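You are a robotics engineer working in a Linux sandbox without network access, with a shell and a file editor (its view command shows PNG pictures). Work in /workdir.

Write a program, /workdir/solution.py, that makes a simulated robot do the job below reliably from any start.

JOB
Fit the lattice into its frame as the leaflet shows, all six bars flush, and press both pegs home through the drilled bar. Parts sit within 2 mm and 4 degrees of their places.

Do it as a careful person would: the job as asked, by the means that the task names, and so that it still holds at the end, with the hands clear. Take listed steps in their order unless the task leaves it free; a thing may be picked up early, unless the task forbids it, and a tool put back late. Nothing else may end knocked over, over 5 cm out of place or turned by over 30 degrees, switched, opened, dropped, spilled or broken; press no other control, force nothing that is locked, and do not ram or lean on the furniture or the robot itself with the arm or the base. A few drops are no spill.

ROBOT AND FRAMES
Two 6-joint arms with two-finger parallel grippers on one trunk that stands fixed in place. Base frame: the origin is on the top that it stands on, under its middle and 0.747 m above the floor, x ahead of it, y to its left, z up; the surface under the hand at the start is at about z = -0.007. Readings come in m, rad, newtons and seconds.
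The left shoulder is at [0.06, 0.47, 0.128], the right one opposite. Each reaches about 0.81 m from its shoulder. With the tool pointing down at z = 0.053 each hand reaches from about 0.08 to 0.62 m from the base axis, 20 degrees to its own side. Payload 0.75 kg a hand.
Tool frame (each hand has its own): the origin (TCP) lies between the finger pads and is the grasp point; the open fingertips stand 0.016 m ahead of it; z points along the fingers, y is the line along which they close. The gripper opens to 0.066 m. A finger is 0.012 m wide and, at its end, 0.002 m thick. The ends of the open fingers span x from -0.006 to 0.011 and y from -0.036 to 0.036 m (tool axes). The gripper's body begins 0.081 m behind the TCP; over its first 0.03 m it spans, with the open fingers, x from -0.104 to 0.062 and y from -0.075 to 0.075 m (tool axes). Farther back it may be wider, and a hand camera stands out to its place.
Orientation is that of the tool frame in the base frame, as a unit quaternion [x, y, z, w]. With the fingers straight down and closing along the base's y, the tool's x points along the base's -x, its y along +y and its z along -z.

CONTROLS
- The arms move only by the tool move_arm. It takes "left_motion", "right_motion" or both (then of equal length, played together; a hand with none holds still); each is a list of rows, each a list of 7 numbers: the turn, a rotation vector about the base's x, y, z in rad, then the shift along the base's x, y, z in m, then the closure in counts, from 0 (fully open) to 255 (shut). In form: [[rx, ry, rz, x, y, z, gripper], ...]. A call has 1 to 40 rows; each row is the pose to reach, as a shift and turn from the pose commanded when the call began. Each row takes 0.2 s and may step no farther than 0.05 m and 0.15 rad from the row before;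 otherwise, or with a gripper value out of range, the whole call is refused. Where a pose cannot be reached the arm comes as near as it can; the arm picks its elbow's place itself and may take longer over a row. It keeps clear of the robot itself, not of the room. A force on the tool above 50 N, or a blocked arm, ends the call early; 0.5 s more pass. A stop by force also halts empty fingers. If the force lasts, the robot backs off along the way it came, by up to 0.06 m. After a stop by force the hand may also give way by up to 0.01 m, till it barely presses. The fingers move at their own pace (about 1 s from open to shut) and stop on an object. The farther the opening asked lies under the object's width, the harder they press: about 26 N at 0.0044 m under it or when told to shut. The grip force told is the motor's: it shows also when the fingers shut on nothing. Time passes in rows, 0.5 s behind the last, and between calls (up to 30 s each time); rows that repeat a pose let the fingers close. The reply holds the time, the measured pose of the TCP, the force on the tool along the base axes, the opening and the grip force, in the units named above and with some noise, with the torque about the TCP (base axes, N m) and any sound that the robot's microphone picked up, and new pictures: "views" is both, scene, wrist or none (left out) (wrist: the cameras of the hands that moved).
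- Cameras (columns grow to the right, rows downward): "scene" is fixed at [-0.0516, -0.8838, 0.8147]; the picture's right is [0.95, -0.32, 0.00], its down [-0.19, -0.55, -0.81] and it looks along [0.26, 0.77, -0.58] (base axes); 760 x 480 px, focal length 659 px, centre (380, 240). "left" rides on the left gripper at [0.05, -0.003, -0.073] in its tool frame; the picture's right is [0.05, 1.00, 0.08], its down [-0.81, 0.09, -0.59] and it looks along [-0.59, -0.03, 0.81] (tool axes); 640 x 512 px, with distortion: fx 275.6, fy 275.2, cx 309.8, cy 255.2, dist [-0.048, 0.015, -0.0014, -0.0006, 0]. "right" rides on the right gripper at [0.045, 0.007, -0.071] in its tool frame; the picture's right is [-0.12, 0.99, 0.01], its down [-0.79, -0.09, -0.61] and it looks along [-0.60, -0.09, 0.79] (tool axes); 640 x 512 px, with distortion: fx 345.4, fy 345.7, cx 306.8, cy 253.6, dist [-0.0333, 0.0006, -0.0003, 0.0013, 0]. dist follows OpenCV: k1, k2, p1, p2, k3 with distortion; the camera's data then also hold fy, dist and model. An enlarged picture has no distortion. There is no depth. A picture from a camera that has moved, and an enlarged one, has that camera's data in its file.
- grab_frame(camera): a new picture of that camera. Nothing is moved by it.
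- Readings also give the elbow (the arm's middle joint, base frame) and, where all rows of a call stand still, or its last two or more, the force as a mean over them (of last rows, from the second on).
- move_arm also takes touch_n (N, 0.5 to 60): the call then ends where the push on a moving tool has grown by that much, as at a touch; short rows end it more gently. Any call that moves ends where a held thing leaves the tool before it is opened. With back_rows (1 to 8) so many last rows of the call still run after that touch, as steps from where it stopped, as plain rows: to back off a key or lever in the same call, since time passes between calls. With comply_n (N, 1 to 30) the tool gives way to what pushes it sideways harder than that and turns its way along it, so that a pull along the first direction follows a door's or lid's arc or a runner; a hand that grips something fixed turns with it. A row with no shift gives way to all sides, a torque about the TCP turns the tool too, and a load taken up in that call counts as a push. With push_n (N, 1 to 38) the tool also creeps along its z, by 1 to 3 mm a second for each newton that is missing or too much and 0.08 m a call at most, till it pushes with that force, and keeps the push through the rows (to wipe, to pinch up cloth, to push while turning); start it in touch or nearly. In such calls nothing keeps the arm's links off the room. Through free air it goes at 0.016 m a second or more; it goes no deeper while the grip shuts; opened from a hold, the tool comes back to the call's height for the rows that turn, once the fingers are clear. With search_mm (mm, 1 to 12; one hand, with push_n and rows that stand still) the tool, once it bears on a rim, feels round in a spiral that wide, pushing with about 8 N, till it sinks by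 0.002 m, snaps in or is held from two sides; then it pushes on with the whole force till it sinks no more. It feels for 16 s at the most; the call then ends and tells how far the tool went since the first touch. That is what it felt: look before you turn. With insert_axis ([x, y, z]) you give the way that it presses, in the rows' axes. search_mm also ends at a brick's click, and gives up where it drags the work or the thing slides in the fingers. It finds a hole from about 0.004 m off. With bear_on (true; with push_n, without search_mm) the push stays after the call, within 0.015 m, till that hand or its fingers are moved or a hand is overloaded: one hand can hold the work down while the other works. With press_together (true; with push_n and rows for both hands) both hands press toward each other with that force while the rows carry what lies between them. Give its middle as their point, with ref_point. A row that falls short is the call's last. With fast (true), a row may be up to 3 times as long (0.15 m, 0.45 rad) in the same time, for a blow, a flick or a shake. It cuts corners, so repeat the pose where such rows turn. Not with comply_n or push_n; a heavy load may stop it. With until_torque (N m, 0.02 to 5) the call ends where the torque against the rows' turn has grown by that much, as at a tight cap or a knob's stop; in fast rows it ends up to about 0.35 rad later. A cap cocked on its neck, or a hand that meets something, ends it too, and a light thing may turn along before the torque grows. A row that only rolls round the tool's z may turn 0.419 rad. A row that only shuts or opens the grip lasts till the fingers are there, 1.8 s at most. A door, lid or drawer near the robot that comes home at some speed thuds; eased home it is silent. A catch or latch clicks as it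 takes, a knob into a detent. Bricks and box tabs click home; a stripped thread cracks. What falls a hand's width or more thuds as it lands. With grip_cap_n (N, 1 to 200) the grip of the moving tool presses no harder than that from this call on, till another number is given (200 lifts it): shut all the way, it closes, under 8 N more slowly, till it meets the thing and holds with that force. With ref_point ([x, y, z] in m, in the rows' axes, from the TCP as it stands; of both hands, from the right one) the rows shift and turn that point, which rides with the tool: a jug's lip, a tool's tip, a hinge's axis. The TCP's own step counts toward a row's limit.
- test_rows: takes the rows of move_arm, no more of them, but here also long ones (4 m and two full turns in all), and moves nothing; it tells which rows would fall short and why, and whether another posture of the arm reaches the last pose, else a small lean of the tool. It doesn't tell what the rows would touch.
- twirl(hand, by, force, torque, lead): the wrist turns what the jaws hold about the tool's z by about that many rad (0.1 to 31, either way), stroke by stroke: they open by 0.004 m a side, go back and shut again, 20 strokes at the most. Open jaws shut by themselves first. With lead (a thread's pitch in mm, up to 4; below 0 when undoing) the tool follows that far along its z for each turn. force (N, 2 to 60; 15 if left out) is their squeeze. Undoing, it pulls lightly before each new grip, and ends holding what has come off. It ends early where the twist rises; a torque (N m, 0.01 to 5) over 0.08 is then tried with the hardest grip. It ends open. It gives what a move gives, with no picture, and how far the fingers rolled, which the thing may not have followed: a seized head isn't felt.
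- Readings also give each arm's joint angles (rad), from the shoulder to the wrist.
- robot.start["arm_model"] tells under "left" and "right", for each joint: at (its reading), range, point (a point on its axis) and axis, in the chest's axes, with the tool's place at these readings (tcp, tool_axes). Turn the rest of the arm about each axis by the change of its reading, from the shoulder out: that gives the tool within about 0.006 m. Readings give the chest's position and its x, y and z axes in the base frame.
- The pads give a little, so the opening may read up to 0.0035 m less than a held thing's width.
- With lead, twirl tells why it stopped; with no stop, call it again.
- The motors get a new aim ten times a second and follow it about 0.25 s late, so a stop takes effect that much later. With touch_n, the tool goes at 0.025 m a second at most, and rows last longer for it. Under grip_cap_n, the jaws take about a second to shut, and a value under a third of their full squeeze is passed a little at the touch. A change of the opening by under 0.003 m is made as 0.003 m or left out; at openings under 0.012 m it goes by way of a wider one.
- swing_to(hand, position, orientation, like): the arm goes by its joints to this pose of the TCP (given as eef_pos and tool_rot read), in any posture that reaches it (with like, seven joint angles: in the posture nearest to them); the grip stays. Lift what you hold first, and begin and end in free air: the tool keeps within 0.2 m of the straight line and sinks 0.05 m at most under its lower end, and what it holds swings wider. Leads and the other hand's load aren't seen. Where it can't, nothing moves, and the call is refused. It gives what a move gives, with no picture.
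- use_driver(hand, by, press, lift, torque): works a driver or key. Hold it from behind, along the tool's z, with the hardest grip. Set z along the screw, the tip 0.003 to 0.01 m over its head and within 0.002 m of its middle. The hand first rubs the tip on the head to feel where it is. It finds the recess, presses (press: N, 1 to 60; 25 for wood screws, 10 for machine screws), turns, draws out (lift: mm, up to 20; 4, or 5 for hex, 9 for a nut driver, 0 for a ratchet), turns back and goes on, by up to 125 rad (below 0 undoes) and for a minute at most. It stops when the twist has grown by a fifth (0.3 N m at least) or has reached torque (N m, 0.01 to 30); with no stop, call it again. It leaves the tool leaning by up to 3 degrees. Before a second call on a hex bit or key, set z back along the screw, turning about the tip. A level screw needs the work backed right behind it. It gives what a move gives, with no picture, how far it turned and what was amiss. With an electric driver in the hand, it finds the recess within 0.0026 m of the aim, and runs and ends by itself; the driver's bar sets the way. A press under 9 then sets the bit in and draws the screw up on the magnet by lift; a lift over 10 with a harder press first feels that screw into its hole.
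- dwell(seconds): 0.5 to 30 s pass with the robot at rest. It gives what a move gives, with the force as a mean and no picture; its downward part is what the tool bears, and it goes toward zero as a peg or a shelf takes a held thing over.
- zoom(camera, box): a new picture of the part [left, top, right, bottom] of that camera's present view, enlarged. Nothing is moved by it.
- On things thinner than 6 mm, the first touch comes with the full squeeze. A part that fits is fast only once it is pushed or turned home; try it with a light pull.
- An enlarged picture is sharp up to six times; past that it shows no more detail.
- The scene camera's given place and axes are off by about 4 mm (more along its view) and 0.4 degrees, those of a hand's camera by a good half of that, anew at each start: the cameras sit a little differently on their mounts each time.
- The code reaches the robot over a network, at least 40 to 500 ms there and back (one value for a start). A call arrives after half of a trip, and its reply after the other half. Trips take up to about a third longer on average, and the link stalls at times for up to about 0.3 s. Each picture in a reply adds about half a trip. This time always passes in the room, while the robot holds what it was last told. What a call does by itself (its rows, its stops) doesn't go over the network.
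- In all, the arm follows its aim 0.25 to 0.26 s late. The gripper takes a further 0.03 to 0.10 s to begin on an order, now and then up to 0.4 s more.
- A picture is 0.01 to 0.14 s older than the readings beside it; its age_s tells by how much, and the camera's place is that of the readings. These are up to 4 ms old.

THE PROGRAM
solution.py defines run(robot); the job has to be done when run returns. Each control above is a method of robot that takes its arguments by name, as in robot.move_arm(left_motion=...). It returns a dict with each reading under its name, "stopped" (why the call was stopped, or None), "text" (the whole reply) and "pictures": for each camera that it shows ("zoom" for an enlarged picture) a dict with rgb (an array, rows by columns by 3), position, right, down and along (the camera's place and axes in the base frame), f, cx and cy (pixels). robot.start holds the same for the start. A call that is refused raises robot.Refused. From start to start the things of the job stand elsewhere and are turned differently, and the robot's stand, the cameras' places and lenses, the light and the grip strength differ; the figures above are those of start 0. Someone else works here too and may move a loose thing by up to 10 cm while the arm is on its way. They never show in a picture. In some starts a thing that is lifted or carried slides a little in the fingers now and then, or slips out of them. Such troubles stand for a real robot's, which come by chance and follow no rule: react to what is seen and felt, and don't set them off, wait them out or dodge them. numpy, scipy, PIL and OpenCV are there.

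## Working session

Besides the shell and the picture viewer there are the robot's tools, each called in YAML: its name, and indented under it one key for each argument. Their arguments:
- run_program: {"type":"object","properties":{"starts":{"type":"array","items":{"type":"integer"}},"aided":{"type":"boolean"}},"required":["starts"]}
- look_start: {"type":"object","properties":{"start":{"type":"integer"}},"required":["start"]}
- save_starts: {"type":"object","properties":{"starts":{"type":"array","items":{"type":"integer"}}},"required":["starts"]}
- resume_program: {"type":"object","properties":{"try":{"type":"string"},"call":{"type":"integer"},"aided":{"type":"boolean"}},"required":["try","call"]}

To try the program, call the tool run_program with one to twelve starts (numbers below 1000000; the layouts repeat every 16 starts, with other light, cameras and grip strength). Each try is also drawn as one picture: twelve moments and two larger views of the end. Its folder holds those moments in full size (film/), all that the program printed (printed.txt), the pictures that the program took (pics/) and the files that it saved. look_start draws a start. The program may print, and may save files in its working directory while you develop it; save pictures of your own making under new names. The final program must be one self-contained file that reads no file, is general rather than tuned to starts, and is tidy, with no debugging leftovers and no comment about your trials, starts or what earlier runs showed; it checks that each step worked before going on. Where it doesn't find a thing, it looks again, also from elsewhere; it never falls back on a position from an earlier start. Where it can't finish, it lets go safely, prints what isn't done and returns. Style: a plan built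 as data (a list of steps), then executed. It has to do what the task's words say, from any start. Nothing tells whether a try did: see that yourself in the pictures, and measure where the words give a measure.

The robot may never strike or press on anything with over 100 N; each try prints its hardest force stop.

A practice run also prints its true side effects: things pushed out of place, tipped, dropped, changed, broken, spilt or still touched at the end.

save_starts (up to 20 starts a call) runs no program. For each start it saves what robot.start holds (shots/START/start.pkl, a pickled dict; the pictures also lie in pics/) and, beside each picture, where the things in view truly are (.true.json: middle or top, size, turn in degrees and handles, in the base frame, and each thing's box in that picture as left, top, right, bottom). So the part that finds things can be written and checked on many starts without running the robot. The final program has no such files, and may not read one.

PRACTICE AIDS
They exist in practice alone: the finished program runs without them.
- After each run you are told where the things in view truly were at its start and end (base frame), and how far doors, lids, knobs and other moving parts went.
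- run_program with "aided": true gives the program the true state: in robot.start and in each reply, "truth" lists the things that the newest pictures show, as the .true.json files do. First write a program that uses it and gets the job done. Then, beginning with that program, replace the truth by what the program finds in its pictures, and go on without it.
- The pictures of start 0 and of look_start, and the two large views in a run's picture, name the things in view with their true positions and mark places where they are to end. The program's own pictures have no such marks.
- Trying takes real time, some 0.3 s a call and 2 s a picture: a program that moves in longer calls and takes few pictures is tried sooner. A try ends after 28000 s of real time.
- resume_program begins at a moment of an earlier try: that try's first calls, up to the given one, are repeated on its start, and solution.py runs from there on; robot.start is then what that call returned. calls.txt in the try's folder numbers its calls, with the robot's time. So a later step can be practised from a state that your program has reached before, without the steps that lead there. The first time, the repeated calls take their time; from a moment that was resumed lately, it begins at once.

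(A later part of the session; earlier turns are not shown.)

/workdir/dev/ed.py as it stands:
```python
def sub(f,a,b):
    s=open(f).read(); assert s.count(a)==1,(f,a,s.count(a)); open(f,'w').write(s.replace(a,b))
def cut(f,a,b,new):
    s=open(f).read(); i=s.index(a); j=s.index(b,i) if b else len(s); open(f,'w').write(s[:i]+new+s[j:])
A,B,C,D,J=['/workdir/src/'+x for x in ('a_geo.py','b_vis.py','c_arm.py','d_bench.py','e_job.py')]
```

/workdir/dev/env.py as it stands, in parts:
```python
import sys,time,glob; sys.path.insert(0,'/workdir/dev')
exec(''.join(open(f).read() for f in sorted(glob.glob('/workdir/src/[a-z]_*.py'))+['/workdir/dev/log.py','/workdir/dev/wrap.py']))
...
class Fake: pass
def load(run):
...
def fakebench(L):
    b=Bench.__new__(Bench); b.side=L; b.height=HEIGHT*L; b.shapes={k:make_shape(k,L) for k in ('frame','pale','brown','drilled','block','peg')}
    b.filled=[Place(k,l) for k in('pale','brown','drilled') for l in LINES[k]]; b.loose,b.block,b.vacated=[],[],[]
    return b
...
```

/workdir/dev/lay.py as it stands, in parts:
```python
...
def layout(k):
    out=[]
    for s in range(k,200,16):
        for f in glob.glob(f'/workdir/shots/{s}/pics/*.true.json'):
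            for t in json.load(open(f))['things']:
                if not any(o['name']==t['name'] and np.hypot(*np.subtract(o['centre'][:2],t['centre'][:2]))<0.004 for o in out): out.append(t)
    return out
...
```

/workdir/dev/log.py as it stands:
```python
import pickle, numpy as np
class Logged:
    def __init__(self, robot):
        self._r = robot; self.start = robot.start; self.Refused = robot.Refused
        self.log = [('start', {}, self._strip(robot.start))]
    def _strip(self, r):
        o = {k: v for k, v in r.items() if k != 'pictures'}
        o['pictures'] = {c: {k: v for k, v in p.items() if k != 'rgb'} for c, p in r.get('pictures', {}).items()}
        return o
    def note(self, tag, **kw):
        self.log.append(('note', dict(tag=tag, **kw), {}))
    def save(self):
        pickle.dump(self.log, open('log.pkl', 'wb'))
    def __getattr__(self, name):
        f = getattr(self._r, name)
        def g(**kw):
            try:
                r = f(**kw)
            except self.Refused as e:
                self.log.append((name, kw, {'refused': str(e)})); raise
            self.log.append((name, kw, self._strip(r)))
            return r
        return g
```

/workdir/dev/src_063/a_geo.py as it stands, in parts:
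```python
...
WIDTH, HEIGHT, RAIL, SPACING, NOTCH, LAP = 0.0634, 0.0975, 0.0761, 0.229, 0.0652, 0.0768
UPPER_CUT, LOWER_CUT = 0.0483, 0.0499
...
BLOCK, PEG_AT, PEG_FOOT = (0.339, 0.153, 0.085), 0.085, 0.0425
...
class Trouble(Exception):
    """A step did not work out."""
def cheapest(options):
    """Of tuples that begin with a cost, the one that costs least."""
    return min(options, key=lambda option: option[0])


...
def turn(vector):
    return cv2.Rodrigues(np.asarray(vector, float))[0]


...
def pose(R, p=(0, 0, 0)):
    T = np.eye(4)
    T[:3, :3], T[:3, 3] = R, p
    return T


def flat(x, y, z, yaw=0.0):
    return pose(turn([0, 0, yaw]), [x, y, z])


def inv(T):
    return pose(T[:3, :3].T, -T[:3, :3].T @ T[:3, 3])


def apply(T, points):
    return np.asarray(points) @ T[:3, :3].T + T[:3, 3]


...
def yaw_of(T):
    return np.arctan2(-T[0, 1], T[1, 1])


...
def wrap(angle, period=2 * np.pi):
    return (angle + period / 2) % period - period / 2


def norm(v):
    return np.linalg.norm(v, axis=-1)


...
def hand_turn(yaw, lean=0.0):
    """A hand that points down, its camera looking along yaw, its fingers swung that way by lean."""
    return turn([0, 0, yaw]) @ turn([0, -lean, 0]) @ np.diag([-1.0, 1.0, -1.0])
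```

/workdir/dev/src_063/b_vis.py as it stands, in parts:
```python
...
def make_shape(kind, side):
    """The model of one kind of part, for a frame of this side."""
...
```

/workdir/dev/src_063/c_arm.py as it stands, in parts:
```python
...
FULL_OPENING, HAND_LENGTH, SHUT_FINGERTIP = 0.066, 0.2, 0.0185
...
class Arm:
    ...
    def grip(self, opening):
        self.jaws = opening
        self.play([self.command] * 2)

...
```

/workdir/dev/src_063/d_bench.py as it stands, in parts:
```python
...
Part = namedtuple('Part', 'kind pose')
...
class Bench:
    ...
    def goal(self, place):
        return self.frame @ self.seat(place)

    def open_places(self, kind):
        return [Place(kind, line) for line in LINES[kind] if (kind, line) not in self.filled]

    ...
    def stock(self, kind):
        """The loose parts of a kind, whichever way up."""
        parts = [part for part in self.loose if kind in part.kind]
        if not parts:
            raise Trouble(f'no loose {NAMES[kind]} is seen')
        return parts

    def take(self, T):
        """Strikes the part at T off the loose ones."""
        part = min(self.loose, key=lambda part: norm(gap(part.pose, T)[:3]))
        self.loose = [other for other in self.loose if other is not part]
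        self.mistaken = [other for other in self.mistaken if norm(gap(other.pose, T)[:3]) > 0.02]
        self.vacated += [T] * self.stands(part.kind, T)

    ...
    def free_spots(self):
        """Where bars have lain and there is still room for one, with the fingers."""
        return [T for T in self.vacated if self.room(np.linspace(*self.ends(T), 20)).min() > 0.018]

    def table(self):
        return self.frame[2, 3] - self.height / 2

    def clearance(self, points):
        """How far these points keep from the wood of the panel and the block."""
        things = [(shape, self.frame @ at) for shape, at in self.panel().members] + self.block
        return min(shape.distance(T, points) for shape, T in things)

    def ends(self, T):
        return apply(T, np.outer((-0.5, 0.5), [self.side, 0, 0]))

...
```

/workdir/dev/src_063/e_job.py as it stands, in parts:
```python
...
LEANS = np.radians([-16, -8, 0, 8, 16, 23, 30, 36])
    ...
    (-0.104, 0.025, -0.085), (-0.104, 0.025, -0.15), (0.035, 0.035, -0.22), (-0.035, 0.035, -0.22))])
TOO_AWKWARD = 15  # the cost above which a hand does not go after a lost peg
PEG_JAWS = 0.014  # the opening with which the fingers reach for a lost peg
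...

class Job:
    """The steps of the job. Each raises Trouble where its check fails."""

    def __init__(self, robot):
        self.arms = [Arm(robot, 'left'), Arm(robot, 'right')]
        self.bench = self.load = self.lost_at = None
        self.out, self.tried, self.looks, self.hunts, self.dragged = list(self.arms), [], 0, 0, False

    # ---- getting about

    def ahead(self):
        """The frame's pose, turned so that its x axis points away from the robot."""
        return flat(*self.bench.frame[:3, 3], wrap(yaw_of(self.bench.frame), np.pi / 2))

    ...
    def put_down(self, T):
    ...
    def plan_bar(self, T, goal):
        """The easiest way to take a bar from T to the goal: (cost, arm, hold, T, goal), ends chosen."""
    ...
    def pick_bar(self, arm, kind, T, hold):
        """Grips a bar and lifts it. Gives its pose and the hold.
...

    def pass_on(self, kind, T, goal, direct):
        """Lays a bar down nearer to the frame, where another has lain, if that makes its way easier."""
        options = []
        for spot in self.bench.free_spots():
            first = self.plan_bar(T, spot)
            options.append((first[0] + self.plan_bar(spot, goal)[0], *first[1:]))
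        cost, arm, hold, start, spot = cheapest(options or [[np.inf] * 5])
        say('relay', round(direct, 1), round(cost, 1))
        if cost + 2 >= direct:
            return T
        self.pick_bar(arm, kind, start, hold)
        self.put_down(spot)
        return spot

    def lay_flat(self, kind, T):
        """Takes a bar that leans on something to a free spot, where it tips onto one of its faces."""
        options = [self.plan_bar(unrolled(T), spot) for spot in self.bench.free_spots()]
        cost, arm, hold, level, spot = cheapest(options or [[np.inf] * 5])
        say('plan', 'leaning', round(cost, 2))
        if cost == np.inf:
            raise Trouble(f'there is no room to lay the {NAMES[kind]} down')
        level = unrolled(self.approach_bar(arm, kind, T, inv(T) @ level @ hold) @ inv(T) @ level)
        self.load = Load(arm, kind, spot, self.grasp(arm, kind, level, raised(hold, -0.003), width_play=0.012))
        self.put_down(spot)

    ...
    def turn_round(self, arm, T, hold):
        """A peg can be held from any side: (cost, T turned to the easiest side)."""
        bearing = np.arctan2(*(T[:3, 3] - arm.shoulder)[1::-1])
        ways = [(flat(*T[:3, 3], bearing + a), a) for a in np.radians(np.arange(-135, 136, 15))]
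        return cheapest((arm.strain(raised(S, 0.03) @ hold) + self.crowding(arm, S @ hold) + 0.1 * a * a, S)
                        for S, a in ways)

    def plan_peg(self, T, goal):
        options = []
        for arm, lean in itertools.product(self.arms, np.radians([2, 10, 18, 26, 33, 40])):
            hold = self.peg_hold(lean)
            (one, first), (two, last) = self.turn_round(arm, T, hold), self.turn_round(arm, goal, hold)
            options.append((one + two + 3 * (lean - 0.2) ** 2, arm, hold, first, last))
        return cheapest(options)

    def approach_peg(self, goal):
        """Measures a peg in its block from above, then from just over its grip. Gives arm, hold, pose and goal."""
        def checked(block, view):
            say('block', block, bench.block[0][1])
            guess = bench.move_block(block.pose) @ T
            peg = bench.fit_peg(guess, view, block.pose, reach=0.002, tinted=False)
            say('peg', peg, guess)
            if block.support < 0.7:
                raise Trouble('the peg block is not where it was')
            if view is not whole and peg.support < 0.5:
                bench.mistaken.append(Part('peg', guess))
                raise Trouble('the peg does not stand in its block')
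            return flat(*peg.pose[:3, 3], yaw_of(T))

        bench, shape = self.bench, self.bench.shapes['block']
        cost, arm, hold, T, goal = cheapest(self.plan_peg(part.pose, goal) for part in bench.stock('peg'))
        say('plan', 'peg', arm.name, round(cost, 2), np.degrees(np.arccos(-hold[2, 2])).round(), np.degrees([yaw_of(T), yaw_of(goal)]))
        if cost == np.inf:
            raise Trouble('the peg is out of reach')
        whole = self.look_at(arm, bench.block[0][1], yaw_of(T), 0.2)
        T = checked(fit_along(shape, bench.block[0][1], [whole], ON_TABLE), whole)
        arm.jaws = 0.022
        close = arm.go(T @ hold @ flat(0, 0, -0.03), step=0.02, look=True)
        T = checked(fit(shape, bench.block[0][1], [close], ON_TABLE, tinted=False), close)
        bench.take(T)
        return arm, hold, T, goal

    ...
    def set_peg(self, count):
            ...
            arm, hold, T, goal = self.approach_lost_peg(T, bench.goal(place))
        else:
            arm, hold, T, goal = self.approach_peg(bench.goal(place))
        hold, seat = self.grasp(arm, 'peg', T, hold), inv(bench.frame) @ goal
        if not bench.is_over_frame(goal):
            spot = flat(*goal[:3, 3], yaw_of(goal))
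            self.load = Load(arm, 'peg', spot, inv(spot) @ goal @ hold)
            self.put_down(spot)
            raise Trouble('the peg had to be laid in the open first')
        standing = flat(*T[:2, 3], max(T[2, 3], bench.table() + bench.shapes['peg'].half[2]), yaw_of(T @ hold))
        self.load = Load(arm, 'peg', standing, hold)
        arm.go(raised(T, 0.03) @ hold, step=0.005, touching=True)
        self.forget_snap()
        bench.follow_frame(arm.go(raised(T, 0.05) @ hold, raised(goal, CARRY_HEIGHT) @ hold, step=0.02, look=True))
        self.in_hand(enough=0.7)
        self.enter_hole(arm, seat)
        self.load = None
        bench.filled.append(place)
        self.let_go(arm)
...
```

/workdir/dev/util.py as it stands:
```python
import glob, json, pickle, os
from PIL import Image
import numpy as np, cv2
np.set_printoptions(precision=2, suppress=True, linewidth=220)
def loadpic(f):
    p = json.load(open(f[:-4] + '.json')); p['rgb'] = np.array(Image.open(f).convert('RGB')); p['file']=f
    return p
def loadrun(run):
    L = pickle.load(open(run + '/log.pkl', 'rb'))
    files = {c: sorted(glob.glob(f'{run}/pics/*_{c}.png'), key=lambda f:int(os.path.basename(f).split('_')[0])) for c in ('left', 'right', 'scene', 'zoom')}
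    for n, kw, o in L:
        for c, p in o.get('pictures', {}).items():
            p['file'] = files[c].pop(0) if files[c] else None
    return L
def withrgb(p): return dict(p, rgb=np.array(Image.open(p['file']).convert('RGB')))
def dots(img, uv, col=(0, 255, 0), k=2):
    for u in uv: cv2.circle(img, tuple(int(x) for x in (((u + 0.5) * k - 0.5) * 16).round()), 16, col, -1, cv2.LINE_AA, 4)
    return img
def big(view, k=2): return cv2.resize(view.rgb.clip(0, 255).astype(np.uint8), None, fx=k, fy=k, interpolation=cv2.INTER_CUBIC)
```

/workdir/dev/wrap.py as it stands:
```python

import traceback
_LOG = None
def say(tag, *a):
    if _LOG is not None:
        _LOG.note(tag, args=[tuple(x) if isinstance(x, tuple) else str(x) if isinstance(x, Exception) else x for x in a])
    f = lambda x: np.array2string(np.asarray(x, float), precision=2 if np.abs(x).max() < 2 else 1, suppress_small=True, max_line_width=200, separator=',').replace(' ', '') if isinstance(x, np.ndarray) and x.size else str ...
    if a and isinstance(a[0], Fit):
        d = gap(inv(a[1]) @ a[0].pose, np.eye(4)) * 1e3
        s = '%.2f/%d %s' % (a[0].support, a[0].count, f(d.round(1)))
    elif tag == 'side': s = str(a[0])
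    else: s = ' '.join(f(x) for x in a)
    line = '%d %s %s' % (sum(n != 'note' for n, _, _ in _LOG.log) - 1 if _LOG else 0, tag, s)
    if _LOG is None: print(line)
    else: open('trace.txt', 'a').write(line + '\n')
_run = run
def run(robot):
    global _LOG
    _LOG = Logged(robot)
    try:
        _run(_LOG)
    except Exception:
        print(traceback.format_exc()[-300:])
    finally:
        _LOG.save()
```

```bash
cd /workdir && cat > dev/mc.py <<'EOF'
from env import *
import env
env.say=lambda *a:None
r=Fake(); r.start=pickle.load(open('shots/0/start.pkl','rb'))
job=Job(r); rng=np.random.default_rng(int(sys.argv[1]))
LAY=[layout(k) for k in range(16)]
def P(t): return flat(*t['centre'][:2],0,wrap(np.radians(t['yaw']),np.pi))
n=int(sys.argv[2]); bad=0
for it in range(n):
    k=rng.integers(16); T=LAY[k]; g=lambda n:[t for t in T if n in t['name']]
    f=g('lattice frame')[0]; L=f['size'][0]; A0=flat(*f['centre'][:2],0,wrap(np.radians(f['yaw']),np.pi/2))
    A=flat(rng.uniform(.19,.36),np.clip(rng.normal(0,.07),-.18,.18),0.005,np.clip(rng.normal(0,.17),-.33,.33))
    b=fakebench(L); b.shapes={k:make_shape(k,L) for k in('frame','pale','brown','drilled','block','peg')}; b.filled=[]; b.mistaken=[]
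    b.frame=A@flat(0,0,0,np.pi/2*(rng.random()<0.75)); job.bench=b
    M=A@inv(A0)
    b.loose=[Part(t['name'].split()[0],M@P(t)) for t in g('lattice bar')]
    B=M@P(g('peg block')[0]); b.block=[(b.shapes['block'],B)]
    pegs=[B@flat(s*PEG_AT*L,0,0.016) for s in(-1,1)]
    out=[]
    for kind in ['pale']*3+['brown']*2+['drilled']:
        part=max(b.stock(kind),key=lambda p:p.pose[1,3]); S=part.pose; b.take(S)
        place=max(b.open_places(kind),key=lambda p:b.goal(p)[1,3]); goal=b.goal(place)
        c=job.plan_bar(S,goal)[0]
        if c>5: c=min([c]+[job.plan_bar(S,s)[0]+job.plan_bar(s,goal)[0]+2 for s in b.free_spots()])
        b.filled.append(place)
        if c>12: out.append(f'{kind} {S[:2,3].round(2)}->{goal[:2,3].round(2)} {c:.0f}')
    for i in range(2):
        place=max(b.open_places('peg'),key=lambda p:norm(b.goal(p)[:3,3]-job.arms[0].shoulder)); goal=b.goal(place)
        cs=[job.plan_peg(S,goal)[0] for S in pegs]; S=pegs.pop(int(np.argmin(cs))); b.filled.append(place)
        if min(cs)>12: out.append(f'peg {S[:2,3].round(2)}->{goal[:2,3].round(2)} d{norm(goal[:3,3]-job.arms[0].shoulder):.2f} {min(cs):.0f}')
        top=b.shapes['peg'].half*[0,0,1]
        c=min(job.turn_round(arm,goal,pose(hand_turn(0,lean),top)@flat(-0.002,0,-SHUT_FINGERTIP))[0] for arm in job.arms for lean in LEANS)
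        if c>12: out.append(f'press {goal[:2,3].round(2)} {c:.0f}')
    if out: bad+=1; print(k,A[:2,3].round(2),round(np.degrees(yaw_of(b.frame))),'; '.join(out),flush=True)
print(bad,'of',n)
EOF
time python3 dev/mc.py 0 120
```

```text
7 [0.24 0.09] 98 peg [0.07 0.4 ]->[0.23 0.21] d0.33 18
5 [0.23 0.14] 18 pale [0.02 0.46]->[0.28 0.15] 107
1 [0.34 0.06] 4 brown [ 0.35 -0.13]->[0.34 0.12] inf
2 [ 0.35 -0.1 ] 100 peg [0.35 0.25]->[ 0.37 -0.21] d0.76 inf
12 [ 0.28 -0.14] 77 peg [0.36 0.21]->[ 0.25 -0.24] d0.75 inf
5 [0.29 0.05] 98 pale [0.14 0.41]->[0.29 0.1 ] 21
14 [0.2  0.18] 89 pale [ 0.25 -0.12]->[0.2  0.12] inf
8 [ 0.35 -0.09] 104 peg [0.31 0.28]->[ 0.37 -0.2 ] d0.75 inf
8 [0.26 0.1 ] 101 pale [0.06 0.39]->[0.25 0.15] 60
9 of 120
real	2m47.867s
user	2m47.935s
sys	0m0.059s
```

```bash
cd /workdir && python3 - <<'EOF'
s=open('dev/mc.py').read()
s=s.replace("    A=flat(rng.uniform(.19,.36),np.clip(rng.normal(0,.07),-.18,.18),0.005,np.clip(rng.normal(0,.17),-.33,.33))\n",
"    A=flat(0,0,0.005,rng.uniform(-.3,.3))@flat(rng.choice(OBS[:,0])+rng.normal(0,.01),rng.choice(OBS[:,1])+rng.normal(0,.015),0)\n")
s=s.replace("n=int(sys.argv[2])","OBS=np.array([apply(flat(0,0,0,-wrap(np.radians(t['yaw']),np.pi/2)),t['centre']) for T in LAY for t in T if 'lattice frame' in t['name']])\nn=int(sys.argv[2])")
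s=s.replace("    b.loose=[Part(t['name'].split()[0],M@P(t)) for t in g('lattice bar')]\n","    b.loose=[Part(str(kd),M@P(t)) for kd,t in zip(rng.permutation(['pale']*3+['brown']*2+['drilled']),g('lattice bar'))]\n")
s=s.replace("    out=[]\n","    out=[]\n    if min(norm(p[:2]-a.shoulder[:2]) for a in job.arms for p in [B[:3,3]]+[e for q in b.loose for e in b.ends(q.pose)]+[q.pose[:3,3] for q in b.loose])<0.12: n-=1; continue\n")
open('dev/mc.py','w').write(s)
EOF
(python3 dev/mc.py 1 170 > /tmp/mc1.txt &  python3 dev/mc.py 2 170 > /tmp/mc2.txt; wait); cat /tmp/mc1.txt /tmp/mc2.txt
```

```text
8 [ 0.34 -0.12] -16 peg [0.49 0.21]->[ 0.44 -0.15] d0.74 inf
2 [ 0.31 -0.12] 80 peg [0.44 0.21]->[ 0.29 -0.23] d0.74 inf
10 [ 0.32 -0.11] 86 peg [0.47 0.22]->[ 0.31 -0.22] d0.75 inf
5 [ 0.2  -0.02] -3 brown [0.12 0.35]->[0.21 0.03] 13
6 [0.37 0.09] 83 pale [ 0.37 -0.13]->[0.37 0.09] inf
12 [ 0.3  -0.14] 75 peg [0.39 0.21]->[ 0.27 -0.24] d0.75 inf
14 [ 0.3  -0.12] 82 peg [0.45 0.24]->[ 0.28 -0.23] d0.74 inf
7 [ 0.29 -0.06] -2 brown [0.31 0.15]->[ 0.29 -0.12] inf
8 of 131
14 [0.29 0.25] 12 pale [ 0.4  -0.04]->[0.23 0.24] inf
11 [ 0.34 -0.04] 95 pale [0.38 0.13]->[ 0.34 -0.09] inf
12 [ 0.29 -0.1 ] 78 pale [0.36 0.04]->[ 0.28 -0.15] inf
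3 of 133
```

```bash
cd /workdir && cat > /tmp/e5.py <<'EOF'
import sys; sys.path.insert(0,'/workdir/dev')
from ed import *
sub(J,"TOO_AWKWARD = 15  # the cost above which a hand does not go after a lost peg","TOO_AWKWARD = 15  # the cost above which another way is sought")
sub(J,'''class Job:
''','''def plan_relay(plan, T, goal, spots):
    """The first leg of the easiest way from T to the goal by one of the spots, with the cost of both legs."""
    legs = [(plan(T, spot), plan(spot, goal)) for spot in spots]
    return cheapest([(first[0] + second[0] + 2, *first[1:]) for first, second in legs] or [[np.inf] * 5])


class Job:
''')
cut(J,"    def pass_on(self, kind, T, goal, direct):","    def lay_flat(self, kind, T):",'''    def perch(self):
        """Where a bar rests across the frame for either hand: its shoulder on one rail, its lap on the other."""
        side = self.bench.side
        middle = flat(-SPACING / 2 * side, -RAIL / 2 * side, (HEIGHT - LOWER_CUT / 2) * side, np.pi / 2)
        return self.ahead() @ middle @ pose(turn([0, LOWER_CUT / (1 - 1.5 * RAIL), 0]))

    def pass_on(self, kind, T, goal, direct):
        """Lays a bar down where another has lain, or else across the frame, if that makes its way easier."""
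        cost, arm, hold, start, spot = plan_relay(self.plan_bar, T, goal, self.bench.free_spots())
        if min(cost, direct) > TOO_AWKWARD:
            cost, arm, hold, start, spot = plan_relay(self.plan_bar, T, goal, self.bench.free_spots() + [self.perch()])
        say('relay', round(direct, 1), round(cost, 1))
        if cost >= direct:
            return T
        self.pick_bar(arm, kind, start, hold)
        self.put_down(spot)
        return spot

''')
sub(J,'''        cost, arm, hold, T, goal = cheapest(self.plan_peg(part.pose, goal) for part in bench.stock('peg'))
''','''        plans = [self.plan_peg(part.pose, goal) for part in bench.stock('peg')]
        if cheapest(plans)[0] > TOO_AWKWARD:
            spots = [bench.peg_standing(S) for S in bench.free_spots()]
            plans += [plan_relay(self.plan_peg, part.pose, goal, spots) for part in bench.stock('peg')]
        cost, arm, hold, T, goal = cheapest(plans)
''')
sub(J,'''        """Measures a peg in its block from above, then from just over its grip. Gives arm, hold, pose and goal."""
''','''        """Measures a peg in its block from above, then from just over its grip. Gives arm, hold, pose and goal.

        The goal is a spot on the table if no hand reaches both the block and the hole.
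        """
''')
sub(J,'''        standing = flat(*T[:2, 3], max(T[2, 3], bench.table() + bench.shapes['peg'].half[2]), yaw_of(T @ hold))
''','''        standing = flat(*T[:2, 3], max(T[2, 3], bench.peg_standing(T)[2, 3]), yaw_of(T @ hold))
''')
sub(J,"raise Trouble('the peg had to be laid in the open first')","raise Trouble('the peg had to be put on a free spot first')")
sub(D,'''    def clearance(self, points):''','''    def peg_standing(self, T):
        """The pose of a peg that stands on the table at T."""
        return flat(*T[:2, 3], self.table() + self.shapes['peg'].half[2])

    def clearance(self, points):''')
EOF
python3 /tmp/e5.py && python3 - <<'EOF'
s=open('/workdir/dev/mc.py').read()
s=s.replace("for s in b.free_spots()])\n        b.filled","for s in b.free_spots()+[job.perch()]])\n        b.filled")
s=s.replace("for S in pegs]; S=pegs.pop","for S in pegs]\n        if min(cs)>15: cs=[plan_relay(job.plan_peg,S,goal,[b.peg_standing(x) for x in b.free_spots()])[0] for S in pegs]; print('peg relay',np.round(cs,1))\n        S=pegs.pop")
open('/workdir/dev/mc.py','w').write(s)
EOF
(python3 dev/mc.py 1 170 > /tmp/mc1.txt &  python3 dev/mc.py 2 170 > /tmp/mc2.txt; wait); cat /tmp/mc1.txt /tmp/mc2.txt
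```

```text
peg relay [2.3 2.3]
peg relay [2.2 2.3]
peg relay [3.3 4.4]
5 [ 0.2  -0.02] -3 brown [0.12 0.35]->[0.21 0.03] 13
peg relay [2.1 2.1]
peg relay [3.8 3.8]
1 of 131
14 [0.29 0.25] 12 pale [ 0.4  -0.04]->[0.23 0.24] inf
1 of 133
```

```bash
cd /workdir && ls && ls dev && diff -r src dev/src_063; cmp solution.py dev/final_063.py && wc solution.py
```

```text
__pycache__
dev
pics
runs
shots
solution.py
src
start0
v
an1.py
an10.py
an2.py
an3.py
an4.py
an5.py
an6.py
an7.py
an8.py
an9.py
arm.py
build.sh
cal1.py
cal2.py
cal3.py
cal4.py
calls.py
crops.py
drop.py
drop2.py
drop3.py
drop4.py
drop5.py
ed.py
elb.py
elb2.py
elb3.py
ends.py
env.py
exp1.py
exp2.py
exp3.py
exp4.py
exp5.py
exp6.py
exp7.py
expc.py
final.py
final_037.py
final_039.py
final_047.py
final_056.py
final_060.py
final_063.py
find.py
fr.pkl
fr.py
fr2.py
fr3.py
kin.py
lay.py
log.py
margins.py
mc.py
miss.py
mont.py
pegdata.py
pegdrop.py
pegs.py
pegs2.py
pegs3.py
pegtr.py
probe.py
rel.py
resume.py
resume2.py
seat.py
short.py
show.py
src_016
src_018
src_020
src_029
src_031
src_034
src_037
src_039
src_047
src_054
src_056
src_060
src_063
stock.out
stock.py
sum.py
t1.py
t10.py
t11.py
t12.py
t13.py
t14.py
t15.py
t16.py
t17.py
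t18.py
t19.py
t2.py
t20.py
t21.py
t22.py
t23.py
t24.py
t25.py
t26.pkl
t26.py
t27.py
t28.pkl
t28.py
t29.py
t3.py
t30.py
t31.py
t32.py
t33.py
t34.py
t35.py
t36.pkl
t36.py
t37.py
t38.pkl
t38.py
t39.py
t4.py
t40.py
t41.py
t42.py
t43.py
t44.py
t45.py
t46.py
t47.py
t48.py
t49.py
t5.py
t50.py
t51.py
t6.py
t7.py
t8.py
t9.py
tr.py
truth.py
txt.py
util.py
vis.py
wrap.py
diff -r src/d_bench.py dev/src_063/d_bench.py
112,115d111
<     def peg_standing(self, T):
<         """The pose of a peg that stands on the table at T."""
<         return flat(*T[:2, 3], self.table() + self.shapes['peg'].half[2])
< 
diff -r src/e_job.py dev/src_063/e_job.py
23c23
< TOO_AWKWARD = 15  # the cost above which another way is sought
---
> TOO_AWKWARD = 15  # the cost above which a hand does not go after a lost peg
29,34d28
< def plan_relay(plan, T, goal, spots):
<     """The first leg of the easiest way from T to the goal by one of the spots, with the cost of both legs."""
<     legs = [(plan(T, spot), plan(spot, goal)) for spot in spots]
<     return cheapest([(first[0] + second[0] + 2, *first[1:]) for first, second in legs] or [[np.inf] * 5])
< 
< 
358,363d351
<     def perch(self):
<         """Where a bar rests across the frame for either hand: its shoulder on one rail, its lap on the other."""
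<         side = self.bench.side
<         middle = flat(-SPACING / 2 * side, -RAIL / 2 * side, (HEIGHT - LOWER_CUT / 2) * side, np.pi / 2)
<         return self.ahead() @ middle @ pose(turn([0, LOWER_CUT / (1 - 1.5 * RAIL), 0]))
< 
365,368c353,358
<         """Lays a bar down where another has lain, or else across the frame, if that makes its way easier."""
<         cost, arm, hold, start, spot = plan_relay(self.plan_bar, T, goal, self.bench.free_spots())
<         if min(cost, direct) > TOO_AWKWARD:
<             cost, arm, hold, start, spot = plan_relay(self.plan_bar, T, goal, self.bench.free_spots() + [self.perch()])
---
>         """Lays a bar down nearer to the frame, where another has lain, if that makes its way easier."""
>         options = []
>         for spot in self.bench.free_spots():
>             first = self.plan_bar(T, spot)
>             options.append((first[0] + self.plan_bar(spot, goal)[0], *first[1:]))
>         cost, arm, hold, start, spot = cheapest(options or [[np.inf] * 5])
370c360
<         if cost >= direct:
---
>         if cost + 2 >= direct:
531,534c521
<         """Measures a peg in its block from above, then from just over its grip. Gives arm, hold, pose and goal.
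< 
<         The goal is a spot on the table if no hand reaches both the block and the hole.
<         """
---
>         """Measures a peg in its block from above, then from just over its grip. Gives arm, hold, pose and goal."""
548,552c535
<         plans = [self.plan_peg(part.pose, goal) for part in bench.stock('peg')]
<         if cheapest(plans)[0] > TOO_AWKWARD:
<             spots = [bench.peg_standing(S) for S in bench.free_spots()]
<             plans += [plan_relay(self.plan_peg, part.pose, goal, spots) for part in bench.stock('peg')]
<         cost, arm, hold, T, goal = cheapest(plans)
---
>         cost, arm, hold, T, goal = cheapest(self.plan_peg(part.pose, goal) for part in bench.stock('peg'))
703,704c686,687
<             raise Trouble('the peg had to be put on a free spot first')
<         standing = flat(*T[:2, 3], max(T[2, 3], bench.peg_standing(T)[2, 3]), yaw_of(T @ hold))
---
>             raise Trouble('the peg had to be laid in the open first')
>         standing = flat(*T[:2, 3], max(T[2, 3], bench.table() + bench.shapes['peg'].half[2]), yaw_of(T @ hold))
 1854 12377 97668 solution.py
```

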